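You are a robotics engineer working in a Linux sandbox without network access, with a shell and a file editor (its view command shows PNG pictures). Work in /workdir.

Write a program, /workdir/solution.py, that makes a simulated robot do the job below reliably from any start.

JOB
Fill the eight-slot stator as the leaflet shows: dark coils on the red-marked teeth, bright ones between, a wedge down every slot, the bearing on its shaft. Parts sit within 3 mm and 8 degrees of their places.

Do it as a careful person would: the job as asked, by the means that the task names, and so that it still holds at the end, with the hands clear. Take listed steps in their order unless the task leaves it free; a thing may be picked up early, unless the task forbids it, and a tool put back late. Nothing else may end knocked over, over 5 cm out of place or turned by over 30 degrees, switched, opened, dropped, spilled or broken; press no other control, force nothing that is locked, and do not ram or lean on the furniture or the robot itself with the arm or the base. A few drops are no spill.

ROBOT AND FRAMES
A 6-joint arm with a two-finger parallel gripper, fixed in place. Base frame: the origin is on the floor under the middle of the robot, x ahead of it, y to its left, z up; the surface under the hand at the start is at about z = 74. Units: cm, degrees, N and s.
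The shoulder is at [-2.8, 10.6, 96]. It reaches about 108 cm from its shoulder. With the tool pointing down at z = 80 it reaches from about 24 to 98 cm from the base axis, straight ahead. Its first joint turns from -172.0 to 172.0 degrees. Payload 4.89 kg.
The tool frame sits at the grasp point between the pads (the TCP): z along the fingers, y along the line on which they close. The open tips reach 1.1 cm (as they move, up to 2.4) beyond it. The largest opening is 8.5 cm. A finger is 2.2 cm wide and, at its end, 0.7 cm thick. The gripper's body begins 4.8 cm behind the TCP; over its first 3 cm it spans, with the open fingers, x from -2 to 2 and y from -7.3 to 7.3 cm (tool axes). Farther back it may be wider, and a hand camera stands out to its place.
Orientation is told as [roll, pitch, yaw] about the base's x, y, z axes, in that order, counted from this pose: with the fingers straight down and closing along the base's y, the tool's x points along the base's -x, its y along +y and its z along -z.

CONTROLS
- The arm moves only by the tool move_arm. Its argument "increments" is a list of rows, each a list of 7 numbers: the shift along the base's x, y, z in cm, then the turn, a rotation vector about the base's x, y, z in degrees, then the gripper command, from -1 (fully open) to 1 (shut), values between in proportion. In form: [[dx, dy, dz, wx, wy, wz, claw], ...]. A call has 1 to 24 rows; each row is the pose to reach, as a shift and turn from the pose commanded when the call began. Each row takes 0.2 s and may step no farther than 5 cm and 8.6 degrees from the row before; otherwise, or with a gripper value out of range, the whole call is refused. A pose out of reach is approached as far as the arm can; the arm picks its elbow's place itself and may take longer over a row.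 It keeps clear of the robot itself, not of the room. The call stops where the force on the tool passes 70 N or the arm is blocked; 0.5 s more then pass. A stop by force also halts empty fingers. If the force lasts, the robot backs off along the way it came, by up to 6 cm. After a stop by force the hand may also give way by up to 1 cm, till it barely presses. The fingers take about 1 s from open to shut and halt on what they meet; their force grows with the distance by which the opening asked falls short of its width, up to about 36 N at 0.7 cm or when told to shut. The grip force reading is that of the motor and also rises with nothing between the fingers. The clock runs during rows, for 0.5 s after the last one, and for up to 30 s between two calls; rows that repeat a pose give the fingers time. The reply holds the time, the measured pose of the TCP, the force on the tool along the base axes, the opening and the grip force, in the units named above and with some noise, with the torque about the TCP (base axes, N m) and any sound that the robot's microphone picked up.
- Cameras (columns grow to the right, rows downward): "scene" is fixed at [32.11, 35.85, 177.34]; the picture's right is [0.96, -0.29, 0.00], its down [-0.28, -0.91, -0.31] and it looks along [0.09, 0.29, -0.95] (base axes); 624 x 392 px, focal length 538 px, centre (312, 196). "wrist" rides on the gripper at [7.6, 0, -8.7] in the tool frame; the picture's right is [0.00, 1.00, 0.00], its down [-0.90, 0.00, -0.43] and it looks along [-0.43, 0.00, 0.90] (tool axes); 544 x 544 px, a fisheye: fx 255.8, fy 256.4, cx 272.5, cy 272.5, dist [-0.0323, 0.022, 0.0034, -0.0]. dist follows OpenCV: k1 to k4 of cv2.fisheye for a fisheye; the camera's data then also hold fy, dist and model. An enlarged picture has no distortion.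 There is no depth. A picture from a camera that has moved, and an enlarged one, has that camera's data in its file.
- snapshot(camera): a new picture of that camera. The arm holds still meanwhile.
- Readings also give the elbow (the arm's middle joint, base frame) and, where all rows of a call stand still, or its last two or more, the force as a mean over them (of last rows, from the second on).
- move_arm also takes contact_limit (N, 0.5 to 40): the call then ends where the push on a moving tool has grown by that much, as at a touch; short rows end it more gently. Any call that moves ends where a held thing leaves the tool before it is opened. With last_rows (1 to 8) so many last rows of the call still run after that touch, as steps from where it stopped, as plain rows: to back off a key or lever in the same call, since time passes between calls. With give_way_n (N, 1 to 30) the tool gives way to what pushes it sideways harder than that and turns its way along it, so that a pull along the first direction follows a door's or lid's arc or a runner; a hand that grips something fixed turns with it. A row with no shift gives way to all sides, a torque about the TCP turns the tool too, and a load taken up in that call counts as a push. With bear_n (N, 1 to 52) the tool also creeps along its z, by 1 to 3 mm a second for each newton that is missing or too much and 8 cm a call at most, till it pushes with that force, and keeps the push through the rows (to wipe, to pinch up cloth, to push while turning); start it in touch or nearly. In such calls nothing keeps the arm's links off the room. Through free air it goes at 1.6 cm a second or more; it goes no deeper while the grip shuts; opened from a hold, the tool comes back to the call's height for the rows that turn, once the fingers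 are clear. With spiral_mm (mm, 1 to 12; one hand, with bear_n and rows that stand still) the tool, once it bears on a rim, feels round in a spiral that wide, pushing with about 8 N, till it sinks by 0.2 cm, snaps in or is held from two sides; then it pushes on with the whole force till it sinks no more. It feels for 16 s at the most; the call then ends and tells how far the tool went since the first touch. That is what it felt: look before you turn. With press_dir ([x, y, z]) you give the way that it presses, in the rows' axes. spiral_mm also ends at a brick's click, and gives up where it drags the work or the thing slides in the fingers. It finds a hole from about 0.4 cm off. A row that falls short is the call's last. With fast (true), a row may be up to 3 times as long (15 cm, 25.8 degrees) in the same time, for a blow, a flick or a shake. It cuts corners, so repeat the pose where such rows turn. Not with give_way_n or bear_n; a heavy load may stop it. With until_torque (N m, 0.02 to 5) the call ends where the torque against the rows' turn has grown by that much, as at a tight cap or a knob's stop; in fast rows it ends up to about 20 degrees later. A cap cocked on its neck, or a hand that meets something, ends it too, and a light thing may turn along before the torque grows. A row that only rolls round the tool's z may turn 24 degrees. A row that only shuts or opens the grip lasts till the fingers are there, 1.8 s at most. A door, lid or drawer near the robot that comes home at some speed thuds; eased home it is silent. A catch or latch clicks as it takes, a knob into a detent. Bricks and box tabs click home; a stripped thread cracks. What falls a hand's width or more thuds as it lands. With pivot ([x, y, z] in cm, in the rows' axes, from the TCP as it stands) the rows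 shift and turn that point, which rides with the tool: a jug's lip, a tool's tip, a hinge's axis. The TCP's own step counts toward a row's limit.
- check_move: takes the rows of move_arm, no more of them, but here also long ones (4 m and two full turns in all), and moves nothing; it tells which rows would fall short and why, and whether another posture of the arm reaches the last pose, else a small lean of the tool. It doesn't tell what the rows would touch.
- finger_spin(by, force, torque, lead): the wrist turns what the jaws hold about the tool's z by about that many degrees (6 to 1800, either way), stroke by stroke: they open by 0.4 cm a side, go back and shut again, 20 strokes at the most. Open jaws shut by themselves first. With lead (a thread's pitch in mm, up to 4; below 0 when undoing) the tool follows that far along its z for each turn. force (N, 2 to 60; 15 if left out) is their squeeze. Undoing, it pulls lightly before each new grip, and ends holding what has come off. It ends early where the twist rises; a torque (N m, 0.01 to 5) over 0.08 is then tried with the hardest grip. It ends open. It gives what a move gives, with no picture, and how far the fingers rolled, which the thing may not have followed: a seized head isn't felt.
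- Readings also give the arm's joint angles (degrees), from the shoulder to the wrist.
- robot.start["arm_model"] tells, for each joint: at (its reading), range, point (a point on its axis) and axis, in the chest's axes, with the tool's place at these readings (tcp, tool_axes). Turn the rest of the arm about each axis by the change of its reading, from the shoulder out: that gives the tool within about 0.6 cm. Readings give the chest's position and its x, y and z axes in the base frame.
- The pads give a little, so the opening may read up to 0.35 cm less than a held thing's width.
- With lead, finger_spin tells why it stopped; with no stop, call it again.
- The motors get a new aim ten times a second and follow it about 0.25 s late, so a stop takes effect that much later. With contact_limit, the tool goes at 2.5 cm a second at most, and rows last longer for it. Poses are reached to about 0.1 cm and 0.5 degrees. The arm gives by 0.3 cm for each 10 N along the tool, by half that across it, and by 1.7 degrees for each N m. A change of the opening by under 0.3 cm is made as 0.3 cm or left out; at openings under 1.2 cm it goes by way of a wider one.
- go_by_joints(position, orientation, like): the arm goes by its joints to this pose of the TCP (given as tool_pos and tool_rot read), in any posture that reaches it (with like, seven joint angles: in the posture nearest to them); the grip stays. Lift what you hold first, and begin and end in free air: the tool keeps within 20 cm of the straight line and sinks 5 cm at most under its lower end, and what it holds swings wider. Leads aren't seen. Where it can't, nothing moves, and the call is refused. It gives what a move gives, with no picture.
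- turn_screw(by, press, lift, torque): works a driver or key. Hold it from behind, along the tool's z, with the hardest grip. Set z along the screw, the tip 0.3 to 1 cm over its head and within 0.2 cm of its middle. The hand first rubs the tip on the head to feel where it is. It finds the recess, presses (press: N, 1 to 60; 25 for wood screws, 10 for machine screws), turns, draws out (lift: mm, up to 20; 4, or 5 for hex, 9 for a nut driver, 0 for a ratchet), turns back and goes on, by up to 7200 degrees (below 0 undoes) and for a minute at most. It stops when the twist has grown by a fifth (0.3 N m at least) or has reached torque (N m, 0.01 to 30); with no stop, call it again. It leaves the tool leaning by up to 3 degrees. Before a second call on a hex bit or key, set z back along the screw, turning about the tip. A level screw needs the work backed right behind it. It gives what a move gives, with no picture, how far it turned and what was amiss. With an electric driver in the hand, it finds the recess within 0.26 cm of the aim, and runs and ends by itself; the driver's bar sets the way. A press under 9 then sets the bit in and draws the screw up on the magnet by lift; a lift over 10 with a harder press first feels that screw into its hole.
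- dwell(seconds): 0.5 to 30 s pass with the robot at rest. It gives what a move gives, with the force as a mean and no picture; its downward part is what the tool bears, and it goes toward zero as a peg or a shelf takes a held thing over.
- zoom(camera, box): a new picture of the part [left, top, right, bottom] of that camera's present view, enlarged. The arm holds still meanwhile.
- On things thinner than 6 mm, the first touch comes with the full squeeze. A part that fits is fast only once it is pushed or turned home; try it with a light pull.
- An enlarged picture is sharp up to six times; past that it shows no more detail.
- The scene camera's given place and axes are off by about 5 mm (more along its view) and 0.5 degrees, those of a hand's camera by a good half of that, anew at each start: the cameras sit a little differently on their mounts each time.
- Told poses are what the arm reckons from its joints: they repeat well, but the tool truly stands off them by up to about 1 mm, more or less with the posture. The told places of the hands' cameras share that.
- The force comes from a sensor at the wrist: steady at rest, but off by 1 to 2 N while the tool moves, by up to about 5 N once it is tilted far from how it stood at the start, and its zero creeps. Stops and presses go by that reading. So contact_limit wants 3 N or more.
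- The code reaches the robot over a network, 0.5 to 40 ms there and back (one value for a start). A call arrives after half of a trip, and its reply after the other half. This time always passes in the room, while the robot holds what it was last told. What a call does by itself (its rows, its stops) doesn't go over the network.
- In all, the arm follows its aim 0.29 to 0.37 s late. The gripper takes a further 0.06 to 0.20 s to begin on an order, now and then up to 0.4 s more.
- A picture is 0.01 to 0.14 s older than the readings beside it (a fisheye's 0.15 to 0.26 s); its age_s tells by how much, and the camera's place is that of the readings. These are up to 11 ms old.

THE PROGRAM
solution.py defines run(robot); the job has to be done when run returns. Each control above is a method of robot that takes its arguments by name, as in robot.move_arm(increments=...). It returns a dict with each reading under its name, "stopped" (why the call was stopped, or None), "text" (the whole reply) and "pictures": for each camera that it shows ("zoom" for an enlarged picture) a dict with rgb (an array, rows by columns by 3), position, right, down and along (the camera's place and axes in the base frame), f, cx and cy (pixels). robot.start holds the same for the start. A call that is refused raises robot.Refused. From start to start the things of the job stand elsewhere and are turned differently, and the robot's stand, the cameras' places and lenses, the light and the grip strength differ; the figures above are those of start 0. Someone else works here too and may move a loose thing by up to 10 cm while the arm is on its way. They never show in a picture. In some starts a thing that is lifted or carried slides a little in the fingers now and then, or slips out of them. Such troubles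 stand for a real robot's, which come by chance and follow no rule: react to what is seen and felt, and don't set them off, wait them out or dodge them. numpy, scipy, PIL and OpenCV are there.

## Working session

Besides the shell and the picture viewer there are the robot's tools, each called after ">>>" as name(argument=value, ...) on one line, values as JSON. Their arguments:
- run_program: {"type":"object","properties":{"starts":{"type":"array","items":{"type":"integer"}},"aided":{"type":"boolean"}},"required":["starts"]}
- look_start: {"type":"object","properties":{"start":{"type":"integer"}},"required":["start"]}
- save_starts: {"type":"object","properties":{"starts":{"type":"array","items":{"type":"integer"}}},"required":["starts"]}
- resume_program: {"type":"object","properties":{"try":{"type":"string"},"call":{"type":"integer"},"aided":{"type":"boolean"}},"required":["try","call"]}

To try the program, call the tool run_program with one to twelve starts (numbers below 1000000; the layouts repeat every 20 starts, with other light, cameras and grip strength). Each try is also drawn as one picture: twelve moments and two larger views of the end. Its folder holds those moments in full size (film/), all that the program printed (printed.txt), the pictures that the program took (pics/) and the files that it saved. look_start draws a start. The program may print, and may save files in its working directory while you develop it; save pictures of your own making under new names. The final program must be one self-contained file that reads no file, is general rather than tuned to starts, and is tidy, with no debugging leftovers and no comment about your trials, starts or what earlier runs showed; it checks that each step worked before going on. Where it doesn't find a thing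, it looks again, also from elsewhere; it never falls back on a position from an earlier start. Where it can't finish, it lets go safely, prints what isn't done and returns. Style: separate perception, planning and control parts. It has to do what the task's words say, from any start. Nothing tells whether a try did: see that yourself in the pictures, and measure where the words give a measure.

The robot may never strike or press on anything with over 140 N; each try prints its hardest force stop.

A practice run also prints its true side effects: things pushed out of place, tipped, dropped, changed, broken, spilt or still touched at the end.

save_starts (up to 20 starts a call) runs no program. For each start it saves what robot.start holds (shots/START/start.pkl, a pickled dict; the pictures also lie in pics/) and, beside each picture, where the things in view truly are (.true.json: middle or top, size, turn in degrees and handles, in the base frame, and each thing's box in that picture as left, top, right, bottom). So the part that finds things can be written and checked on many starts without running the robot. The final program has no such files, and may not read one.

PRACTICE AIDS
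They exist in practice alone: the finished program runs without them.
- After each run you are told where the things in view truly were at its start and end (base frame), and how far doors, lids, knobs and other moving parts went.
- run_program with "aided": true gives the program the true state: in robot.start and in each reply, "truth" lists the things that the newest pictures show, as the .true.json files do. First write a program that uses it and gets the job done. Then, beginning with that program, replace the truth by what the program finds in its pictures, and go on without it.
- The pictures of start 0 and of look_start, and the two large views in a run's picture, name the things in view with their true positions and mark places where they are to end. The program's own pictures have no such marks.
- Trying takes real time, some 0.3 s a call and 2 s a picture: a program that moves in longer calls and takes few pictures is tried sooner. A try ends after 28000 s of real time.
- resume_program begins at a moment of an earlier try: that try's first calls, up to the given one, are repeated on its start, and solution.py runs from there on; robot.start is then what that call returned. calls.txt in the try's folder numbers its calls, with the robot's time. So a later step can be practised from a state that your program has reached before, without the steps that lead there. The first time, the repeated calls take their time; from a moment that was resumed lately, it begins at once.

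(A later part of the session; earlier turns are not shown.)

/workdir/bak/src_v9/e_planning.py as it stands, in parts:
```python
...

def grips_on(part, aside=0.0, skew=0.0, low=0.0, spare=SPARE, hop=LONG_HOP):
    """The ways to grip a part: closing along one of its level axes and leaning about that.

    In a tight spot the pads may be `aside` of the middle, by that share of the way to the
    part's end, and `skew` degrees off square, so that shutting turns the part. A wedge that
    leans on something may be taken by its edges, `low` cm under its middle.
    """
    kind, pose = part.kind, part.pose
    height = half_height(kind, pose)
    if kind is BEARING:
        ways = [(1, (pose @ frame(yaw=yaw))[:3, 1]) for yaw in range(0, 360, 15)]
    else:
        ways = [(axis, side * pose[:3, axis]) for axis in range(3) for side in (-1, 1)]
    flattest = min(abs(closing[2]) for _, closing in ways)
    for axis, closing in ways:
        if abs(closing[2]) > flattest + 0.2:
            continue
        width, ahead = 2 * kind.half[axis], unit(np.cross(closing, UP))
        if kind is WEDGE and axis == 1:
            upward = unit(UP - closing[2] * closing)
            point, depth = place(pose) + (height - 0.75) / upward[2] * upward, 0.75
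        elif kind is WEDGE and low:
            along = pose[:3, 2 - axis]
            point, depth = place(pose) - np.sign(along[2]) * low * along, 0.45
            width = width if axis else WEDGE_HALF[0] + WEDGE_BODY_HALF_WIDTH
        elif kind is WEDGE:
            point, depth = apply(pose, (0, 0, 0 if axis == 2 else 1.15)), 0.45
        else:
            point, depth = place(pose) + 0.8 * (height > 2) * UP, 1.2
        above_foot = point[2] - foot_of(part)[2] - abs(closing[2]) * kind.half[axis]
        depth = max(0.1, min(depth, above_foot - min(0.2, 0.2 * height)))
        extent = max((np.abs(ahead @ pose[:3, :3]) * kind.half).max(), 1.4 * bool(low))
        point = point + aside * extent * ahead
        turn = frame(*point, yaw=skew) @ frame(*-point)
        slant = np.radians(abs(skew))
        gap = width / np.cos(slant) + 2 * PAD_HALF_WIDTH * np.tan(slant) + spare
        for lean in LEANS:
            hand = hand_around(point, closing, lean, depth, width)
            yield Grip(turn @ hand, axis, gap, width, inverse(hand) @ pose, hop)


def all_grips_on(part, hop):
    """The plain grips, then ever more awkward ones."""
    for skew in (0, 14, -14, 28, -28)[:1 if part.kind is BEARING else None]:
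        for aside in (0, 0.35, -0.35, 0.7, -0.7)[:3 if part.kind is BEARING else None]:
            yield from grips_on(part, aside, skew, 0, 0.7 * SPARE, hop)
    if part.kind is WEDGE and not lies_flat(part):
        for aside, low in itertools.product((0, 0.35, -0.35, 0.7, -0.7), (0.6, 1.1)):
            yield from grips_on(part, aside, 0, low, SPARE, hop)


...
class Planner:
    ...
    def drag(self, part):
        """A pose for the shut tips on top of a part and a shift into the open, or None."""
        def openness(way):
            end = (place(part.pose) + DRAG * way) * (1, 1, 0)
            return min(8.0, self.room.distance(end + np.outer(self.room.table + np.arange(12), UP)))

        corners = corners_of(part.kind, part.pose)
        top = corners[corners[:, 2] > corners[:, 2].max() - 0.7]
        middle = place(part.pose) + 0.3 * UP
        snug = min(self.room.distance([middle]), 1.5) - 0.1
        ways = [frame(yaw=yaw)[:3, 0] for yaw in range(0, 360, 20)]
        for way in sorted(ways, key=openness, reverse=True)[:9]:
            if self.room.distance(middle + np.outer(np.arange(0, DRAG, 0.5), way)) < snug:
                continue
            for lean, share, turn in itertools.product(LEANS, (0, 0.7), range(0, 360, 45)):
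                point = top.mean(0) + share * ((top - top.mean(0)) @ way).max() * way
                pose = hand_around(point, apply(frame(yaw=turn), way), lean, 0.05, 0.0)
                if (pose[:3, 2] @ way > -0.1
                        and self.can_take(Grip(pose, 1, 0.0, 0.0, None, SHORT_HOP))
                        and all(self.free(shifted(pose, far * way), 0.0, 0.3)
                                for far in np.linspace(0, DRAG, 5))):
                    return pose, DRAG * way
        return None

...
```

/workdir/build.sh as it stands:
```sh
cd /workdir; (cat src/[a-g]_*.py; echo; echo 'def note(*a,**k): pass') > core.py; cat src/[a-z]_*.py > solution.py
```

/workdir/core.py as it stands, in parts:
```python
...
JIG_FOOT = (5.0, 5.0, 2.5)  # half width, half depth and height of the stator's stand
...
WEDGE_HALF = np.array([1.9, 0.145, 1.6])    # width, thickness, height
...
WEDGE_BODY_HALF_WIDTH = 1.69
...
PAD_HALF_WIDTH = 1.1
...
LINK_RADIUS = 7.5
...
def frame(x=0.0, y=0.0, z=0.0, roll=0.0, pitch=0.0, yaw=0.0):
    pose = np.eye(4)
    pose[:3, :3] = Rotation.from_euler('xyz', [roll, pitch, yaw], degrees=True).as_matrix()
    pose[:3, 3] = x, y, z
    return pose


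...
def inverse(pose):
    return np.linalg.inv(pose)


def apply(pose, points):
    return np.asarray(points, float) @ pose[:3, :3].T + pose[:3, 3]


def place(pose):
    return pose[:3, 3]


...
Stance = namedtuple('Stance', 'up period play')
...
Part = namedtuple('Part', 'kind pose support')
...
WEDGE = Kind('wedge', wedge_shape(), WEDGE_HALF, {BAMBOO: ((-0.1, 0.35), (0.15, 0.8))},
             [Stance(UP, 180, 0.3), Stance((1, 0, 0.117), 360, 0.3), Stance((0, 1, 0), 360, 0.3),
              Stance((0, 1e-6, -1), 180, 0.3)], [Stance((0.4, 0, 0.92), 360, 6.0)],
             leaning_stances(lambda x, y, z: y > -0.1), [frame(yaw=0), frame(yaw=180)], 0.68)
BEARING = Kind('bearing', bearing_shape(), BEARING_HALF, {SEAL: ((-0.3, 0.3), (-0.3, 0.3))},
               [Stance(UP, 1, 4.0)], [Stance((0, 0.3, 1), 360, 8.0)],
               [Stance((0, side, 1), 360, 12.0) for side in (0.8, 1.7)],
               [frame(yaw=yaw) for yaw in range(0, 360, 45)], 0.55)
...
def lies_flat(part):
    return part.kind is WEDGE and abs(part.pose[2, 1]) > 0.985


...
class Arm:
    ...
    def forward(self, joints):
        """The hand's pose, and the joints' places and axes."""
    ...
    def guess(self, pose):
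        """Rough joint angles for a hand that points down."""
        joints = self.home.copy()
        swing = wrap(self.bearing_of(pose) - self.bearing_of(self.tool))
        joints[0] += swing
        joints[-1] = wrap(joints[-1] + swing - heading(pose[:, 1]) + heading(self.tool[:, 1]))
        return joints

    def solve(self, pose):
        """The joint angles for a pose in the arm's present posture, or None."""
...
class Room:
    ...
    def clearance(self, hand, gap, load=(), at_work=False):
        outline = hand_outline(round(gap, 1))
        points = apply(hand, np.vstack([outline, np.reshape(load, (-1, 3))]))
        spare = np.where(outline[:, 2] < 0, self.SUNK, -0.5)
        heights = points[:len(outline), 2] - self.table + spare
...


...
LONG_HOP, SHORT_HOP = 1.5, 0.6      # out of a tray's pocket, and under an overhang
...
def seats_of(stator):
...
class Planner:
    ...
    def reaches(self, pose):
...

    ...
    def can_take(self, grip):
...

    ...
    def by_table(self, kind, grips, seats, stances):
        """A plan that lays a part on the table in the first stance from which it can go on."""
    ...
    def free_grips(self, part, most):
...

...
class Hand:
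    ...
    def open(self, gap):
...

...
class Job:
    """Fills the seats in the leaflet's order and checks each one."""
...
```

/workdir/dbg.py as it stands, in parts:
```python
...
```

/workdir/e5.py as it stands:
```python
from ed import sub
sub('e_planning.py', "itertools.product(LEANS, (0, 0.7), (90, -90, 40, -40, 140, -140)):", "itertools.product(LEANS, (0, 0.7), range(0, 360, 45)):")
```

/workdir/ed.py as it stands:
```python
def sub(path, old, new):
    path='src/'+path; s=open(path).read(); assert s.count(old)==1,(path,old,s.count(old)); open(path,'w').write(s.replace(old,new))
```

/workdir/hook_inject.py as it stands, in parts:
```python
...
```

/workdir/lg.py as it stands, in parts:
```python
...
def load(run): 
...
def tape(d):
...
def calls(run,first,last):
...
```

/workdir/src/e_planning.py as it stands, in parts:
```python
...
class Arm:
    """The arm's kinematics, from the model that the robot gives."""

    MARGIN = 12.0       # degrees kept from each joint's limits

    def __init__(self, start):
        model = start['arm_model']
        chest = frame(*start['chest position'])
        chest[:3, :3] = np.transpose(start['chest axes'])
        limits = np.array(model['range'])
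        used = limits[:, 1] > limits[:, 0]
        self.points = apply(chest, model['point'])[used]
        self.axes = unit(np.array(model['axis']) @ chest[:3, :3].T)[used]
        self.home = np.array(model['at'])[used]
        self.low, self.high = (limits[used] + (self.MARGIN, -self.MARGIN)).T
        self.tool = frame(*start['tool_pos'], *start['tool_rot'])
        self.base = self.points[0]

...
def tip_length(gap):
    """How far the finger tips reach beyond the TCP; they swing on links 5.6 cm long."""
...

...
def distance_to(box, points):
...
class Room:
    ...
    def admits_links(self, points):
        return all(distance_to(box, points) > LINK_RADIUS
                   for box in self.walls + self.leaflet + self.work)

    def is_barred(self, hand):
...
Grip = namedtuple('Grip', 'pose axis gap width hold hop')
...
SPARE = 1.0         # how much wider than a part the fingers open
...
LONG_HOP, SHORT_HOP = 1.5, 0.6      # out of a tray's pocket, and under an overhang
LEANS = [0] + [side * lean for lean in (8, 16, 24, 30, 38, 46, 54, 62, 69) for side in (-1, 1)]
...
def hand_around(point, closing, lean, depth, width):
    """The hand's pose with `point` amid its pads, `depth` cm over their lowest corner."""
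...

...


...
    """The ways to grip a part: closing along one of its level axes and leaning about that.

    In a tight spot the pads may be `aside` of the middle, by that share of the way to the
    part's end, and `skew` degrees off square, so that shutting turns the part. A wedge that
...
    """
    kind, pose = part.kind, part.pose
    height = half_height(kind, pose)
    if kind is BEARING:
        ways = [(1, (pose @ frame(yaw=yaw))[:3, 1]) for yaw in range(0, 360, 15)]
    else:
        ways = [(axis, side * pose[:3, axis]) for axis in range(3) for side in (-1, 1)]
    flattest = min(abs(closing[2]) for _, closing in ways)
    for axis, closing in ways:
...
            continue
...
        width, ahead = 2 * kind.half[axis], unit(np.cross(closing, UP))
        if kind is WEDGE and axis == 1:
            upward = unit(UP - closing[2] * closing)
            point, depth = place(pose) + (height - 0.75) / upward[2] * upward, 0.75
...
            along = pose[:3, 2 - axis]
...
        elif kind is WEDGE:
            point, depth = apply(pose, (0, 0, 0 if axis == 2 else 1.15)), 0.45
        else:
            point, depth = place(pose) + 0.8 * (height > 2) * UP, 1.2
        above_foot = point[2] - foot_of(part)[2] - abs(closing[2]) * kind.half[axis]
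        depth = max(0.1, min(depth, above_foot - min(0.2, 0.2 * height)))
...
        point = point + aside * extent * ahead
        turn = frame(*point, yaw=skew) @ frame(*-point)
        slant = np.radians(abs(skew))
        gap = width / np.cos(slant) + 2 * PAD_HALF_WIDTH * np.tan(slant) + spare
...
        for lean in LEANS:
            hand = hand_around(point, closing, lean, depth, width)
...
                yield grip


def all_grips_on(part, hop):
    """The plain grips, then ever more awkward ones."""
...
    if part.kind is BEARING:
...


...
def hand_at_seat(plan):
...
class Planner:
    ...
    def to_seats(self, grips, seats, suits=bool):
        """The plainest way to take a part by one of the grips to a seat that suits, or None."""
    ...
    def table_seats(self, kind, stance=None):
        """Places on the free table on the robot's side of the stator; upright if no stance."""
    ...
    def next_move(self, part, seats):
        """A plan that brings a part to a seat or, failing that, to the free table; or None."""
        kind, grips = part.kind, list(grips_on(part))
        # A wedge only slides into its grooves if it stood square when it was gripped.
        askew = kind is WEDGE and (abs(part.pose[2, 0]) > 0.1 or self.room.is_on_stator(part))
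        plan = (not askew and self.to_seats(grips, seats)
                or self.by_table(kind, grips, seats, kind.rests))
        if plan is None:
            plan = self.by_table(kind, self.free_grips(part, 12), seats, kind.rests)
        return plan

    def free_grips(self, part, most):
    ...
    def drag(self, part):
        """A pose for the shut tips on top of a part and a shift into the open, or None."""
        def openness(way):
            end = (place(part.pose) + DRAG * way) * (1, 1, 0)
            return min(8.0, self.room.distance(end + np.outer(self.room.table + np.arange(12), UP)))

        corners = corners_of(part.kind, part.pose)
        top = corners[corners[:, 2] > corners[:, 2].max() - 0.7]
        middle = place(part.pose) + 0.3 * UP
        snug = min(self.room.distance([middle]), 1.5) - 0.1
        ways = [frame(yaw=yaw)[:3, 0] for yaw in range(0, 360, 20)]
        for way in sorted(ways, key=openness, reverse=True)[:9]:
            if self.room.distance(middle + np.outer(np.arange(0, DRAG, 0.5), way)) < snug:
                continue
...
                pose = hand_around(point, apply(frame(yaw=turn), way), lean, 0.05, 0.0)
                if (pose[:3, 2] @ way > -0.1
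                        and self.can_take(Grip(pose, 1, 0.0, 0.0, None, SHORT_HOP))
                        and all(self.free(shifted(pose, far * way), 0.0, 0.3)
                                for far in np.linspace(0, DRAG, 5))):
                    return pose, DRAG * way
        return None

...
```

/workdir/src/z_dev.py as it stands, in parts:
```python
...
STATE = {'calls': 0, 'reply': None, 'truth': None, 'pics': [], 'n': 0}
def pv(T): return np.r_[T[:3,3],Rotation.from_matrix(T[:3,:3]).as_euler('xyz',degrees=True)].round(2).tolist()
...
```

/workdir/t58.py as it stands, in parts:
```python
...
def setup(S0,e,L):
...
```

```bash
cd /workdir && rm -f hook.py && python - <<'E'
from ed import sub
sub('e_planning.py','''def grips_on(part, aside=0.0, skew=0.0, low=0.0, spare=SPARE, hop=LONG_HOP):''','''def bite(grip):
    """How long a stretch of a wedge's edges lies well between the pads."""
    edge = np.outer(np.arange(-1.35, 1.4, 0.05), np.eye(3)[2 - grip.axis])
    x, _, z = apply(grip.hold, edge).T
    return 0.05 * np.sum((np.abs(x) < PAD_HALF_WIDTH - 0.15) & (z > 0.15 - tip_length(grip.width)))


def grips_on(part, aside=0.0, skew=0.0, rise=None, spare=SPARE, hop=LONG_HOP):''')
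sub('e_planning.py','''    leans on something may be taken by its edges, `low` cm under its middle.''','''    does not lie flat may be taken by its edges, `rise` cm over its middle.''')
sub('e_planning.py','''        if abs(closing[2]) > flattest + 0.2:
            continue
        width, ahead''','''        if abs(closing[2]) > flattest + 0.2 or axis == 1 and rise is not None:
            continue
        by_edges = kind is WEDGE and axis != 1 and not lies_flat(part)
        width, ahead''')
sub('e_planning.py','''        elif kind is WEDGE and low:
            along = pose[:3, 2 - axis]
            point, depth = place(pose) - np.sign(along[2]) * low * along, 0.45
            width = width if axis else WEDGE_HALF[0] + WEDGE_BODY_HALF_WIDTH
''','''        elif rise is not None:
            along = pose[:3, 2 - axis]
            point, depth = place(pose) + np.sign(along[2]) * rise * along, 0.6
''')
sub('e_planning.py','''        extent = max((np.abs(ahead @ pose[:3, :3]) * kind.half).max(), 1.4 * bool(low))
        point = point + aside * extent * ahead
''','''        extent = PAD_HALF_WIDTH if by_edges else (np.abs(ahead @ pose[:3, :3]) * kind.half).max()
        point = point + aside * extent * ahead
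''')
sub('e_planning.py','''        for lean in LEANS:
            hand = hand_around(point, closing, lean, depth, width)
            yield Grip(turn @ hand, axis, gap, width, inverse(hand) @ pose, hop)
''','''        if by_edges and axis == 0:
            # The pads may meet the head or the narrower body.
            width = WEDGE_HALF[0] + WEDGE_BODY_HALF_WIDTH
        for lean in LEANS:
            hand = hand_around(point, closing, lean, depth, width)
            grip = Grip(turn @ hand, axis, gap, width, inverse(hand) @ pose, hop)
            if not by_edges or bite(grip) > 0.45:
                yield grip
''')
sub('e_planning.py','''    for skew in (0, 14, -14, 28, -28)[:1 if part.kind is BEARING else None]:
        for aside in (0, 0.35, -0.35, 0.7, -0.7)[:3 if part.kind is BEARING else None]:
            yield from grips_on(part, aside, skew, 0, 0.7 * SPARE, hop)
    if part.kind is WEDGE and not lies_flat(part):
        for aside, low in itertools.product((0, 0.35, -0.35, 0.7, -0.7), (0.6, 1.1)):
            yield from grips_on(part, aside, 0, low, SPARE, hop)
''','''    skews, asides, rises = (0, 14, -14, 28, -28), (0, 0.35, -0.35, 0.7, -0.7), (None,)
    if part.kind is BEARING:
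        skews, asides = skews[:1], asides[:3]
    elif part.kind is WEDGE and not lies_flat(part):
        rises = (None, 0.0, 0.6, -0.6, 1.1, -1.1)
    for skew, aside, rise in itertools.product(skews, asides, rises):
        yield from grips_on(part, aside, skew, rise, 0.7 * SPARE, hop)
''')
sub('e_planning.py','''            for lean, share, turn in itertools.product(LEANS, (0, 0.7), range(0, 360, 45)):
                point = top.mean(0) + share * ((top - top.mean(0)) @ way).max() * way
''','''            front = top[np.argmax(top @ way)] - top.mean(0)
            for lean, share, turn in itertools.product(LEANS, (0, 0.8), range(0, 360, 45)):
                # The tips go a little beyond the spot, so that they do not miss a thin top.
                point = top.mean(0) + share * front - 0.35 * way
''')
E
sh build.sh; sed -i 's/if n<4: res=.thin./if n<4: res="thin"/' t59.py; python t58.py | head -20; grep -n "free_grips" src/*.py
```

```text
[ 52.223  14.832  75.572 179.879  -0.024  87.136]
plain 76 0
all 5880 4
   0 [ 51.1  14.9  78.    0.  -38.   -2.9] 3.59 [  -0.7    0.    -2.6 -142.1   -0.    90. ]
   0 [ 51.3  14.7  78.1   0.  -30.   11.1] 3.59 [  -0.5   -0.    -2.6 -150.1    0.    90. ]
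   0 [ 51.   14.8  78.1   0.  -24.   11.1] 3.59 [   0.1   -0.    -2.8 -156.1    0.    90. ]
   0 [ 50.9  14.8  78.1   0.  -30.   11.1] 3.59 [  -0.1   -0.    -2.8 -150.1    0.    90. ]
24 0.0 False [ 52.1  14.8  76.7  -0.   24.  177.1]
30 0.0 False [ 51.9  14.8  76.7  -0.   30.  177.1]
38 0.0 False [ 51.6  14.9  76.6  -0.   38.  177.1]
46 0.0 False [ 51.4  14.9  76.5  -0.   46.  177.1]
54 0.0 False [ 51.1  14.9  76.4  -0.   54.  177.1]
62 0.0 False [ 50.9  14.9  76.2  -0.1  62.  177.1]
69 -0.96 False [ 50.8  14.9  76.   -0.1  69.  177.1]
24 0.0 True [ 52.1  14.8  76.7   0.  -24.   -2.9]
30 0.0 True [ 51.9  14.8  76.7   0.  -30.   -2.9]
38 0.0 True [ 51.6  14.9  76.6   0.  -38.   -2.9]
46 0.0 True [ 51.4  14.9  76.5   0.  -46.   -2.9]
54 -1.57 True [ 51.1  14.9  76.4   0.  -54.   -2.9]
62 -3.44 False [ 50.9  14.9  76.2   0.1 -62.   -2.9]
src/e_planning.py:542:            plan = self.by_table(kind, self.free_grips(part, 12), seats, kind.rests)
src/e_planning.py:545:    def free_grips(self, part, most):
src/e_planning.py:581:        grips = self.free_grips(part, 40)
```

```bash
cd /workdir && time timeout 575 python t59.py 18 stand lean ledge tray
```

```text
stand 180 {'plan': 2}
stand 90 {'plan': 4}
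stand -90 {'plan': 6}
stand 0 {'plan': 6}
lean 180 {'plan': 2}
lean 90 {'plan': 4}
lean -90 {'plan': 6}
lean 0 {'plan': 3, 'none': 2, 'drag': 1}
ledge 180 {'none': 2}
ledge 90 {'none': 3, 'plan': 1}
ledge -90 {'plan': 5, 'none': 1}
ledge 0 {'none': 6}
tray -1 {'plan': 18}
max time 44
real	7m6.513s
user	13m56.236s
sys	0m0.254s
```

```bash
cd /workdir && cp hook_inject.py hook.py && cat >> hook.py <<'E'
_travel = Job.travel
def travel(self, *a, **k):
    if STATE['calls'] > 420: raise RuntimeError('call cap')
    return _travel(self, *a, **k)
Job.travel = travel
def survey(self, _s=Job.survey):
    _s(self)
    if not STATE.get('once'):
        STATE['once'] = 1
        self.room.parts = [p for p in self.room.parts if p.kind is not WEDGE] + [Part(WEDGE, frame(52.2, 14.8, 75.6, 180, 0, 87), 1.0)]
Job.survey = survey
E
sh build.sh; cat inject.json
```

```text
{"try":"035_start176","call":100,"open":["slot 6","the shaft"]}
```

>>> resume_program(try="034_start176", call=734)

```text
start 176: the program ran to its end; ended at 1621 s after 161 calls; force stops 0; side effects: none; picture: runs/037_start176/film.png
truly, at the start (base frame, cm): dark running coil middle [56.5, 48.0, 77.4], turned 0.0 degrees; broad bamboo wedge middle [56.5, 1.0, 76.8], turned 0.0 degrees; bright starting coil middle [63.5, 48.0, 77.4], turned 0.0 degrees; broad bamboo wedge middle [56.5, -4.0, 76.8], turned 0.0 degrees; dark running coil middle [63.5, 43.0, 77.4], turned 0.0 degrees; broad bamboo wedge middle [56.5, -9.0, 76.8], turned 0.0 degrees; bright starting coil middle [56.5, 43.0, 77.4], turned 0.0 degrees; broad bamboo wedge middle [56.5, -14.0, 76.8], turned 0.0 degrees; dark running coil middle [56.5, 38.0, 77.4], turned 0.0 degrees; broad bamboo wedge middle [63.5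, 1.0, 76.8], turned 0.0 degrees; bright starting coil middle [63.5, 38.0, 77.4], turned 0.0 degrees; broad bamboo wedge middle [63.5, -4.0, 76.8], turned 0.0 degrees; dark running coil middle [63.5, 33.0, 77.4], turned 0.0 degrees; broad bamboo wedge middle [63.5, -9.0, 76.8], turned 0.0 degrees; bright starting coil middle [56.5, 33.0, 77.4], turned 0.0 degrees; broad bamboo wedge middle [63.5, -14.0, 76.8], turned 0.0 degrees
truly, at the end (base frame, cm): dark running coil middle [58.0, 21.2, 82.1], turned -90.0 degrees; broad bamboo wedge middle [63.0, 19.0, 82.8], turned 23.0 degrees; bright starting coil middle [55.0, 14.0, 82.1], turned 45.0 degrees; broad bamboo wedge middle [63.0, 14.9, 82.8], turned -23.0 degrees; dark running coil middle [57.9, 12.8, 82.1], turned -90.0 degrees; broad bamboo wedge middle [60.1, 22.1, 82.8], turned 67.0 degrees; bright starting coil middle [61.0, 14.1, 82.1], turned -45.0 degrees; broad bamboo wedge middle [60.0, 12.0, 82.8], turned 112.0 degrees; dark running coil middle [62.2, 17.0, 82.1], turned 0.0 degrees; broad bamboo wedge middle [52.9, 14.9, 82.8], turned 23.0 degrees; bright starting coil middle [55.0, 20.0, 82.1], turned -45.0 degrees; broad bamboo wedge middle [52.2, 14.9, 75.5], turned 0.0 degrees; dark running coil middle [53.8, 17.0, 82.1], turned 0.0 degrees; broad bamboo wedge middle [53.0, 19.2, 82.8], turned -21.0 degrees; bright starting coil middle [60.9, 20.0, 82.1], turned 45.0 degrees; broad bamboo wedge middle [55.9, 22.1, 82.8], turned 112.0 degrees
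Stopped: a wedge would not go to its place
Not done: wedge on slot 6, bearing on the shaft
real 769 []
```

```bash
cd /workdir && python ev.py 037_start176 20 95 | grep -v "search" | cut -c1-200; python - <<'E'
from lg import *
d,L=load('037_start176')
for e in [e for e in L if e['tag']=='drag'][:1]+[e for e in L if e['tag']=='plan' and e['plan']][:1]:
    calls('037_start176',e['call']+1,e['call']+7); print()
E
```

```text
20 refit [-0.    0.    0.   -0.   -0.    0.02] 0.8131395684936567
20 seating tooth 1 [ 0.01 -0.02 -0.09  0.46 -0.79 -0.28] 0.92
20 seating tooth 2 [ 0.04  0.04 -0.11 -0.14 -0.63 -0.34] 0.89
20 seating tooth 8 [ 0.06  0.04 -0.1  -0.48 -0.82  0.43] 0.95
20 seating tooth 5 [ 0.04 -0.   -0.08 -0.14 -1.3  -0.13] 0.94
20 seating tooth 3 [ 0.    0.01 -0.08 -0.21 -0.38  0.62] 0.93
20 seating tooth 7 [-0.   -0.05 -0.1   0.82 -0.04 -0.19] 0.91
20 seating tooth 4 [ 0.03  0.02 -0.08  0.   -1.11  0.08] 0.87
20 seating tooth 6 [ 0.01  0.02 -0.07 -0.54 -0.59  0.83] 0.86
24 examine wedge was [  52.2   14.8   75.6 -180.     0.    87. ] found [(array([ 52.2,  14.8,  75.6, 180. ,   0. ,  87.1]), np.float64(0.99))]
24 plan (array([  51. ,   14.7,   78.2,    0. ,   24. , -154.9]), 0, None, array([ 43. ,  11.5,  78.2,  -0. ,  24. , -11.8]))
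28 event stopped in row 3: the force on the tool changed by as much as was aske 
28 grip {'ok': False, 'left': 0.58}
35 examine wedge was [ 52.2  14.8  75.6 180.    0.   87.1] found [(array([  52.2,   14.8,   75.5, -179.9,    0.1,   87. ]), np.float64(0.99))]
35 plan (array([  51.7,   14.6,   78.6,    0.1,   30. , -155. ]), 0, None, array([ 42.4,  11.6,  78.7,   0. ,  30.1, -11.8]))
39 event stopped in row 3: the force on the tool changed by as much as was aske 
41 grip {'ok': False, 'left': 0.1}
43 room {'neighbour': None}
43 drag (array([ 51.8,  12.3,  79.4,   0. , -54. ,  65. ]), array([-5.168, -1.881,  0.   ]))
47 event stopped in row 12: the force on the tool changed by as much as was ask 
59 examine wedge was [  52.6   14.9   75.4 -180.    -0.    90.7] found [(array([  52.2,   14.9,   75.5, -155.3,   -0.2,   90. ]), np.float64(1.0))]
63 examine wedge was [  52.2   14.9   75.5 -155.3   -0.2   90. ] found [(array([  52.2,   14.9,   75.4, -155.7,    0.4,   89.8]), np.float64(0.99))]
63 plan None
63 room {'neighbour': 0}
63 drag (array([  52.5,   12.1,   79. ,    0. ,   62. , -115. ]), array([-5.168, -1.881,  0.   ]))
67 event stopped in row 8: the force on the tool changed by as much as was aske 
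79 examine wedge was [ 52.1  14.9  75.6 159.2   0.7 -89.4] found [(array([  52.2,   14.9,   75.4, -155.2,    0.4,   89.8]), np.float64(0.99))]
83 examine wedge was [  52.2   14.9   75.4 -155.2    0.4   89.8] found [(array([  52.4,   14.8,   75.2, -161.3,    2.1,   89.4]), np.float64(0.93))]
83 plan None
83 room {'neighbour': None}
83 drag (array([  52.5,   12.1,   78.8,    0. ,   62. , -115. ]), array([-5.168, -1.881,  0.   ]))
87 event stopped in row 6: the force on the tool changed by as much as was aske 
44 21 [0.38, -2.89, 5.67, -61.87, 1.49, 121.09, 1.0] -> [49.91, 10.71, 89.11] [-1.4, -19.8, -23.9] F [-0.4, 0.8, -0.3] g 0.0  
45 17 [0.26, -1.98, -6.23, 14.51, -34.9, 86.97, 1.0] -> [50.13, 8.73, 82.9] [0.3, -54.0, 64.9] F [0.48, 0.77, -0.13] g 0.0  
46 10 [1.7, 3.59, -2.93, -0.07, -0.16, -0.14, 1.0] -> [51.84, 12.36, 79.95] [0.3, -54.0, 64.9] F [0.5, 0.3, 0.1] g 0.0  
47 15 [0.0, -0.0, -1.4, 0.0, 0.0, 0.0, 1.0] -> [51.86, 12.29, 79.12] [0.3, -54.0, 64.9] F [-2.7, -0.9, 3.5] g 0.0 stopped in row 12: the force on the tool changed by as much  
48 1 [-0.0, 0.0, -0.12, 0.0, 0.0, 0.0, 1.0] -> [51.85, 12.25, 79.02] [0.2, -54.0, 64.9] F [0.5, -0.2, 2.4] g 0.0  
49 12 [-5.17, -1.88, -0.0, 0.0, 0.0, 0.0, 1.0] -> [46.72, 10.46, 78.98] [0.3, -54.0, 64.9] F [-0.3, 1.9, 0.2] g 0.0  
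50 6 [-1.68, -3.59, 3.48, 0.0, 0.0, 0.0, 1.0] -> [45.0, 6.79, 82.43] [0.2, -54.1, 64.9] F [-0.1, 1.3, 0.3] g 0.0  

25 21 [-2.06, 1.84, 0.0, 22.51, 10.44, -127.65, -0.45] -> [49.59, 13.53, 89.49] [0.1, 19.8, -129.1] F [0.3, 0.4, 0.1] g 6.19  
26 8 [-0.41, 0.37, -6.28, 2.48, -3.16, -25.84, -0.45] -> [49.14, 13.84, 83.23] [0.3, 23.8, -154.8] F [0.28, 0.14, 0.57] g 6.19  
27 10 [1.87, 0.85, -4.47, 0.33, -0.07, -0.02, -0.45] -> [51.05, 14.66, 78.76] [-0.1, 24.1, -154.9] F [-0.3, 0.1, 0.5] g 6.19  
28 3 [-0.0, -0.0, -0.6, 0.0, -0.0, -0.0, -0.45] -> [51.05, 14.64, 78.74] [0.0, 24.1, -154.9] F [0.4, 0.0, 2.2] g 6.23 stopped in row 3: the force on the tool changed by as much a 
29 1 [-0.0, -0.0, 0.02, 0.0, -0.0, -0.0, -0.45] -> [51.06, 14.64, 78.74] [-0.1, 24.1, -154.9] F [0.8, -0.2, 1.1] g 6.19  
30 3 [-1.81, -0.84, 4.48, -0.0, 0.0, 0.0, -0.45] -> [49.19, 13.87, 83.19] [-0.1, 24.2, -154.9] F [0.3, 0.6, 0.0] g 6.19  
31 21 [1.11, 3.95, 5.77, -23.09, 1.41, 121.34, -0.18] -> [50.35, 17.82, 88.98] [-0.1, 5.2, -32.3] F [-0.5, -0.8, 1.7] g 5.02  
```

```bash
cd /workdir && cat > t60.py <<'E'
from t58 import *
print(S0['arm_model']['range'],S0['arm_model']['at'])
arm,room,pl=setup(S0,e,L)
seats=seats_of(e['pose']); room.seated=[s for s in seats if s.name not in('slot 6','the shaft')]
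for pose in (frame(52.22,14.83,75.57,180,0,87.1),frame(52.2,14.9,75.45,-155.5,0,90)):
    part=Part(WEDGE,pose,1.0); rows=[]
    for aside in (0,.35,-.35,.7,-.7):
      for rise in (None,0,.6,-.6,1.1,-1.1):
        for g in grips_on(part,aside,0,rise,.7,SHORT_HOP):
            c=room.clearance(g.pose,g.gap)
            if c>0.15 and g.axis==0:
                j=arm.solve(g.pose); rows.append((round(c,2),aside,rise,round(bite(g),2),pv(g.pose)[4:].round().tolist(),pl.reaches(g.pose),pl.can_take(g),None if j is None else j.round().tolist()))
    for r in sorted(rows,key=lambda r:-r[0])[:10]: print(r)
    print()
E
python t60.py
```

```text
[[-170.0, 170.0], [-95.0, 112.0], [0.0, 0.0], [2.0, 164.0], [-66.0, 273.0], [-170.0, 170.0], [-175.0, 175.0]] [51.83, -5.01, 0.0, 96.6, 91.64, 90.02, 51.88]
(np.float64(0.68), 0.35, 1.1, np.float64(0.6), [62.0, 177.0], False, False, [6.0, 62.0, 144.0, 268.0, 98.0, -176.0])
(np.float64(0.57), 0, 1.1, np.float64(0.65), [46.0, 177.0], False, False, [5.0, 44.0, 147.0, 236.0, 96.0, -175.0])
(np.float64(0.57), 0, 1.1, np.float64(0.65), [-46.0, -3.0], True, False, [5.0, 44.0, 147.0, 237.0, 95.0, 5.0])
(np.float64(0.52), 0.7, 0.6, np.float64(0.55), [30.0, 177.0], False, False, [4.0, 29.0, 144.0, 204.0, 93.0, -174.0])
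(np.float64(0.52), -0.7, 0.6, np.float64(0.55), [-30.0, -3.0], True, False, [4.0, 29.0, 144.0, 204.0, 93.0, 6.0])
(np.float64(0.5), 0, 1.1, np.float64(0.55), [54.0, 177.0], False, False, [5.0, 53.0, 146.0, 253.0, 97.0, -175.0])
(np.float64(0.49), 0.35, 0.6, np.float64(0.8), [46.0, 177.0], False, False, [5.0, 45.0, 147.0, 238.0, 96.0, -175.0])
(np.float64(0.49), -0.35, 0.6, np.float64(0.8), [-46.0, -3.0], True, False, [5.0, 45.0, 147.0, 238.0, 96.0, 5.0])
(np.float64(0.48), 0.7, 0, np.float64(1.0), [46.0, 177.0], False, False, [5.0, 47.0, 147.0, 240.0, 96.0, -174.0])
(np.float64(0.48), -0.7, 0, np.float64(1.0), [-46.0, -3.0], True, False, [5.0, 47.0, 147.0, 240.0, 96.0, 5.0])

(np.float64(0.47), 0.35, 1.1, np.float64(0.5), [54.0, 180.0], False, False, [3.0, 54.0, 146.0, 254.0, 93.0, -178.0])
(np.float64(0.4), 0.35, 1.1, np.float64(0.65), [62.0, 180.0], False, False, [4.0, 63.0, 144.0, 269.0, 93.0, -178.0])
(np.float64(0.38), 0, 1.1, np.float64(0.55), [46.0, 180.0], False, False, [3.0, 44.0, 147.0, 237.0, 92.0, -178.0])
(np.float64(0.38), 0, 1.1, np.float64(0.55), [-46.0, -0.0], True, False, [3.0, 45.0, 147.0, 237.0, 92.0, 2.0])
(np.float64(0.37), 0.7, -0.6, np.float64(0.6), [24.0, 180.0], False, False, [2.0, 28.0, 143.0, 194.0, 91.0, -178.0])
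(np.float64(0.37), -0.7, -0.6, np.float64(0.6), [-24.0, -0.0], True, True, [2.0, 28.0, 143.0, 195.0, 91.0, 2.0])
(np.float64(0.35), 0.35, None, np.float64(0.5), [54.0, 180.0], False, False, [3.0, 59.0, 146.0, 259.0, 93.0, -178.0])
(np.float64(0.33), 0.35, 0.6, np.float64(0.8), [46.0, 180.0], False, False, [3.0, 46.0, 147.0, 239.0, 92.0, -178.0])
(np.float64(0.33), -0.35, 0.6, np.float64(0.8), [-46.0, -0.0], True, False, [3.0, 46.0, 147.0, 239.0, 92.0, 2.0])
(np.float64(0.33), 0.7, None, np.float64(0.7), [30.0, 180.0], False, False, [3.0, 33.0, 145.0, 208.0, 91.0, -178.0])
```

```bash
cd /workdir && cat > t61.py <<'E'
from t58 import *
arm,room,pl=setup(S0,e,L)
seats=seats_of(e['pose']); room.seated=[s for s in seats if s.name not in('slot 6','the shaft')]
open_=[s for s in seats if s.name=='slot 6']
arm.high=arm.high+np.array([0,0,8,0,0,0])
room.work[3]=room.work[3]._replace(half=np.array(JIG_FOOT))
for g in (frame(51.05,14.64,78.74,0,24.1,-154.9),):
    print('clearance where it touched',room.clearance(g,6.19))
print('links low',[round(arm.forward(arm.solve(p))[1][2:5,2].min()-74,1) for p in (frame(50.3,15.3,78.3,0,62,155),frame(51,15,77,0,-46,-3),frame(51,15,77,0,-54,-3))])
for pose in (frame(52.22,14.83,75.57,180,0,87.1),frame(52.2,14.9,75.45,-155.5,0,90)):
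    part=Part(WEDGE,pose,1.0)
    gs=pl.free_grips(part,10)
    for g in gs: print(g.axis,round(g.gap,1),round(room.clearance(g.pose,g.gap),2),round(bite(g),2),pv(g.pose).round(1).tolist(), bool(pl.by_table(WEDGE,[g],open_,WEDGE.rests)))
    print()
E
python t61.py
```

```text
clearance where it touched 0.397454401249247
links low [np.float64(7.8), np.float64(12.6), np.float64(9.1)]

0 4.5 0.33 0.7 [50.6, 14.9, 76.7, 0.0, -30.0, -0.0] False
0 4.5 0.37 0.6 [50.7, 14.9, 76.8, 0.0, -24.0, -0.0] False
0 4.5 0.32 0.85 [50.8, 14.9, 76.7, 0.0, -24.0, -0.0] False
0 4.5 0.33 0.7 [50.6, 14.9, 76.7, 0.0, -30.0, -0.0] False
```

```bash
cd /workdir && python - <<'E'
from ed import sub
sub('e_planning.py','''    MARGIN = 12.0       # degrees kept from each joint's limits
''','''    MARGINS = np.array([12.0, 12.0, 4.0, 12.0, 12.0, 12.0])     # kept from the joints' limits
''')
sub('e_planning.py','''        self.low, self.high = (limits[used] + (self.MARGIN, -self.MARGIN)).T
''','''        self.low, self.high = limits[used].T + (self.MARGINS, -self.MARGINS)
''')
sub('e_planning.py','''        return all(distance_to(box, points) > LINK_RADIUS
                   for box in self.walls + self.leaflet + self.work)
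''','''        return points[:, 2].min() - self.table > LINK_RADIUS and all(
            distance_to(box, points) > LINK_RADIUS for box in self.walls + self.leaflet + self.work)
''')
sub('e_planning.py','bite(grip) > 0.45','bite(grip) > 0.32')
sub('e_planning.py','''        if plan is None:
            plan = self.by_table(kind, self.free_grips(part, 12), seats, kind.rests)
        return plan
''','''        return plan or self.out_of_corner(part, seats)

    def out_of_corner(self, part, seats):
        """A plan with the least awkward grip that is free; at worst the part topples in the open."""
        kind, grips = part.kind, self.free_grips(part, 16)
        as_it_lies = self.table_seats(kind, Stance(part.pose[2, :3], 360, 0.0))
        for first in range(0, len(grips), 4):
            some = grips[first:first + 4]
            plan = self.by_table(kind, some, seats, kind.rests) or self.to_seats(some, as_it_lies)
            if plan:
                return plan
        return None
''')
E
sh build.sh; cat > t61.py <<'E'
from t58 import *
arm,room,pl=setup(S0,e,L)
seats=seats_of(e['pose']); room.seated=[s for s in seats if s.name not in('slot 6','the shaft')]
open_=[s for s in seats if s.name=='slot 6']
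for pose in (frame(52.22,14.83,75.57,180,0,87.1),frame(52.2,14.9,75.45,-155.5,0,90)):
    part=Part(WEDGE,pose,1.0); t=time.time()
    gs=pl.free_grips(part,16); print(len(gs))
    for g in gs[:6]: print(g.axis,round(g.gap,1),round(room.clearance(g.pose,g.gap),2),round(bite(g),2),pv(g.pose).round(1).tolist())
    p=pl.next_move(part,open_); print('plan',p and (pv(p.grip.pose),pv(p.seat.pose),pv(hand_at_seat(p))),time.time()-t)
E
python t61.py
```

```text
16
0 4.5 0.57 0.65 [51.4, 14.9, 78.4, 0.0, -46.0, -2.9]
0 4.5 0.33 0.55 [51.2, 14.9, 78.3, 0.0, -54.0, -2.9]
0 4.5 0.39 0.75 [51.1, 14.9, 78.0, 0.0, -38.0, -2.9]
0 4.5 0.49 0.8 [51.0, 14.9, 77.9, 0.0, -46.0, -2.9]
0 4.5 0.33 0.35 [50.8, 14.9, 78.3, 0.0, -54.0, -2.9]
0 4.5 0.48 1.0 [50.6, 14.9, 77.3, 0.0, -46.0, -2.9]
plan (array([ 51.148,  14.884,  78.047,   0.   , -38.   ,  -2.9  ]), array([  41.817,   11.709,   75.682,  180.   ,    0.   , -161.864]), array([ 41.482,  12.729,  78.159,   0.   , -38.   , -71.864])) 30.046375513076782
9
0 4.5 0.33 0.8 [51.2, 14.9, 77.8, 0.0, -46.0, -0.0]
0 4.5 0.33 0.7 [50.6, 14.9, 76.7, 0.0, -30.0, -0.0]
0 4.5 0.42 0.4 [50.3, 14.9, 76.6, 0.0, -38.0, -0.0]
0 4.5 0.39 0.35 [50.6, 14.9, 77.2, 0.0, -46.0, -0.0]
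0 4.5 0.37 0.6 [50.7, 14.9, 76.8, 0.0, -24.0, -0.0]
0 4.5 0.32 0.35 [50.3, 14.9, 76.7, 0.0, -46.0, -0.0]
plan (array([ 50.347,  14.9  ,  76.611,   0.   , -38.   ,  -0.   ]), array([  41.817,   11.709,   74.227,   90.   ,    0.   , -161.864]), array([ 41.906,  11.435,  76.395,   0.   ,  27.5  , -71.864])) 20.2030291557312
```

>>> resume_program(try="034_start176", call=734)

```text
start 176: the program ran to its end; ended at 1082 s after 46 calls; force stops 0; side effects: none; picture: runs/038_start176/film.png
truly, at the start (base frame, cm): dark running coil middle [56.5, 48.0, 77.4], turned 0.0 degrees; broad bamboo wedge middle [56.5, 1.0, 76.8], turned 0.0 degrees; bright starting coil middle [63.5, 48.0, 77.4], turned 0.0 degrees; broad bamboo wedge middle [56.5, -4.0, 76.8], turned 0.0 degrees; dark running coil middle [63.5, 43.0, 77.4], turned 0.0 degrees; broad bamboo wedge middle [56.5, -9.0, 76.8], turned 0.0 degrees; bright starting coil middle [56.5, 43.0, 77.4], turned 0.0 degrees; broad bamboo wedge middle [56.5, -14.0, 76.8], turned 0.0 degrees; dark running coil middle [56.5, 38.0, 77.4], turned 0.0 degrees; broad bamboo wedge middle [63.5, 1.0, 76.8], turned 0.0 degrees; bright starting coil middle [63.5, 38.0, 77.4], turned 0.0 degrees; broad bamboo wedge middle [63.5, -4.0, 76.8], turned 0.0 degrees; dark running coil middle [63.5, 33.0, 77.4], turned 0.0 degrees; broad bamboo wedge middle [63.5, -9.0, 76.8], turned 0.0 degrees; bright starting coil middle [56.5, 33.0, 77.4], turned 0.0 degrees; broad bamboo wedge middle [63.5, -14.0, 76.8], turned 0.0 degrees
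truly, at the end (base frame, cm): 
Stopped: the arm cannot get to where it has to be
The hand could not withdraw: the arm cannot get to where it has to be
Not done: wedge on slot 6, bearing on the shaft
real 91 [(32, 'held'), (38, 'astray'), (40, 'astray'), (43, 'astray'), (45, 'astray')]
```

```bash
cd /workdir && python ev.py 038_start176 21 50 | grep -v "search\|astray" | cut -c1-200; python - <<'E'
from lg import *
calls('038_start176',25,47)
T=tape('038_start176')
for n in range(25,47):
    r=T[n][2]
    if 'joint angles' in r: print(n,r['joint angles'],r['text'][:160].replace('\n',' ') if n in(37,38) else '')
E
```

```text
24 examine wedge was [  52.2   14.8   75.6 -180.     0.    87. ] found [(array([  52.2,   14.8,   75.6, -180. ,    0. ,   87.1]), np.float64(0.99))]
24 plan (array([ 51.1,  14.9,  78.1,  -0. , -38. ,  -2.9]), 0, None, array([ 40.8,  12.1,  78.2,  -0. , -38. , -22.5]))
27 event stopped in row 3: the force on the tool changed by as much as was aske 
28 grip {'ok': True, 'left': 0.34}
32 holdfit 0.23 0.63 [-0.01  0.13  0.37  4.65  0.38  0.05]
32 held [ 0. -0.  0. -0.  0. -0.] True
34 event stopped in row 19: the force on the tool changed by as much as was ask 
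35 down {}
46 end {}
25 13 [-3.52, 3.41, -6.92, -1.12, -38.29, -3.06, -0.06] -> [48.03, 15.11, 82.59] [0.0, -38.1, -3.3] F [0.04, 0.92, 0.04] g 4.52  
26 10 [3.08, -0.22, -3.87, -0.01, 0.1, 0.38, -0.06] -> [51.22, 14.84, 78.74] [0.0, -38.1, -2.8] F [-0.4, 0.9, 0.6] g 4.52  
27 3 [-0.0, 0.0, -0.6, 0.0, 0.0, -0.0, -0.06] -> [51.16, 14.81, 78.46] [0.1, -38.1, -2.8] F [-1.1, 0.8, 0.3] g 4.52 stopped in row 3: the force on the tool changed by as much a 
28 3 [0.0, 0.0, 0.0, 0.0, 0.0, -0.0, 1.0] -> [51.1, 14.86, 78.57] [0.3, -38.2, -2.7] F [-2.11, 1.09, 2.53] g 3.38  
29 1 [0.0, -0.0, 0.26, 0.0, 0.0, 0.0, 1.0] -> [51.15, 14.82, 78.68] [0.1, -38.1, -2.7] F [-0.6, 0.3, -0.4] g 3.38  
30 3 [-3.01, 0.16, 3.86, 0.0, -0.0, -0.0, 1.0] -> [48.16, 14.97, 82.55] [0.1, -38.1, -2.7] F [0.6, 0.9, -0.4] g 3.38  
31 5 [-7.28, -2.91, -1.42, -0.0, 0.0, -19.57, 1.0] -> [40.9, 12.05, 81.17] [0.0, -38.1, -22.2] F [-0.56, -0.23, 0.6] g 3.38  
32 zoom
33 2 [-0.07, 0.08, -1.01, 0.02, 0.1, -0.29, 1.0] -> [40.75, 12.12, 80.2] [-0.1, -38.1, -22.6] F [-0.2, 0.5, -0.1] g 3.38  
34 21 [0.0, -0.0, -2.1, 0.0, 0.0, -0.0, 1.0] -> [40.8, 12.18, 78.58] [0.0, -38.1, -22.6] F [-0.3, 0.3, 1.2] g 3.38 stopped in row 19: the force on the tool changed by as much  
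35 6 [0.0, 0.0, 0.0, -0.0, 0.0, 0.0, 1.0] -> [40.8, 12.18, 78.58] [0.0, -38.1, -22.6] F [-0.45, 0.29, 0.68] g 3.38  
36 2 [0.0, 0.0, 0.0, -0.0, 0.0, 0.0, -0.08] -> [40.79, 12.18, 78.58] [0.0, -38.1, -22.6] F [-0.51, 0.26, 0.44] g 4.56  
37 6 [-2.27, 0.94, 4.65, 0.0, -0.0, -0.0, -0.08] -> [39.35, 12.79, 82.04] [0.0, -38.1, -22.6] F [-0.9, 1.4, -0.5] g 4.56  
38 8 [4.1, -8.08, 4.03, 7.5, 37.6, 21.78, -0.18] -> [39.4, 12.65, 82.03] [0.0, -37.6, -22.1] F [-0.2, 0.7, 0.0] g 4.98  
39 3 [-0.05, 0.14, 2.01, -0.19, -0.46, -0.5, -0.18] -> [39.39, 12.66, 82.16] [0.0, -37.6, -22.1] F [0.1, 0.7, -0.3] g 4.98  
40 15 [4.06, -7.95, 3.91, 7.24, 37.13, 21.32, -0.18] -> [39.39, 12.66, 82.16] [0.0, -37.6, -22.1] F [0.3, 0.6, -0.3] g 4.98  
41 3 [-0.0, 0.0, 2.0, -0.0, -0.0, -0.0, -0.18] -> [39.4, 12.66, 82.16] [0.0, -37.6, -22.1] F [0.2, 0.5, -0.2] g 4.98  
42 4 [0.0, -0.0, 5.0, -0.0, -0.0, -0.0, -0.18] -> [39.39, 12.66, 82.16] [0.0, -37.6, -22.1] F [0.2, 0.7, -0.3] g 4.98  
43 17 [6.58, 4.33, 25.92, 7.24, 37.13, 21.32, -1.0] -> [39.39, 12.66, 82.16] [0.0, -37.6, -22.1] F [0.1, 0.8, -0.3] g 8.51  
44 3 [-0.0, 0.0, 2.0, -0.0, -0.0, -0.0, -1.0] -> [39.39, 12.66, 82.16] [0.0, -37.6, -22.1] F [0.1, 0.7, -0.2] g 8.51  
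45 20 [6.58, 4.33, 25.92, 7.24, 37.13, 21.32, -1.0] -> [39.4, 12.66, 82.16] [0.0, -37.6, -22.1] F [0.1, 0.6, -0.2] g 8.51  
46 3 [-0.01, -0.0, 2.0, -0.0, -0.0, -0.0, -1.0] -> [39.39, 12.66, 82.16] [0.0, -37.6, -22.1] F [0.1, 0.5, -0.4] g 8.51  
25 [5.2, 24.7, 0.0, 151.2, 213.8, 95.2, 6.7] 
26 [4.0, 35.0, 0.0, 146.4, 219.3, 94.1, 5.3] 
27 [4.0, 35.6, 0.0, 146.4, 219.9, 94.1, 5.3] 
28 [3.8, 35.5, 0.0, 146.6, 220.1, 93.8, 5.1] 
29 [3.9, 35.1, 0.0, 146.6, 219.6, 93.9, 5.2] 
30 [4.6, 24.9, 0.0, 151.3, 214.0, 94.4, 5.8] 
31 [10.9, 27.4, 0.0, 158.3, 219.0, 109.7, 27.1] 
33 [11.4, 30.8, 0.0, 158.1, 221.8, 110.3, 28.0] 
34 [11.4, 36.4, 0.0, 157.5, 226.9, 110.2, 28.0] 
35 [11.4, 36.4, 0.0, 157.5, 226.9, 110.2, 28.0] 
36 [11.4, 36.4, 0.0, 157.5, 226.9, 110.2, 28.0] 
37 [13.7, 23.8, 0.0, 159.4, 215.5, 111.5, 30.0] time_s: 1072.7 tool_pos: [39.35, 12.79, 82.04] tool_rot: [0.0, -38.1, -22.6] contact_force: [-0.9, 1.4, -0.5] moment: [-0.19, -0.15, -0.07] finger_gap: 4.56 gra
38 [12.8, 23.3, 0.0, 159.6, 215.2, 110.5, 29.0] time_s: 1074.2 tool_pos: [39.4, 12.65, 82.03] tool_rot: [0.0, -37.6, -22.1] contact_force: [-0.2, 0.7, 0.0] moment: [-0.08, -0.02, -0.03] finger_gap: 4.98 grasp
39 [12.8, 22.9, 0.0, 159.6, 214.7, 110.5, 29.0] 
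40 [12.8, 22.9, 0.0, 159.6, 214.7, 110.5, 29.0] 
41 [12.8, 22.9, 0.0, 159.6, 214.7, 110.5, 29.0] 
42 [12.8, 22.9, 0.0, 159.6, 214.7, 110.5, 29.0] 
43 [12.8, 22.9, 0.0, 159.6, 214.7, 110.5, 29.0] 
44 [12.8, 22.9, 0.0, 159.6, 214.7, 110.5, 29.0] 
45 [12.8, 22.9, 0.0, 159.6, 214.7, 110.5, 29.0] 
46 [12.8, 22.9, 0.0, 159.6, 214.7, 110.5, 29.0] 
```

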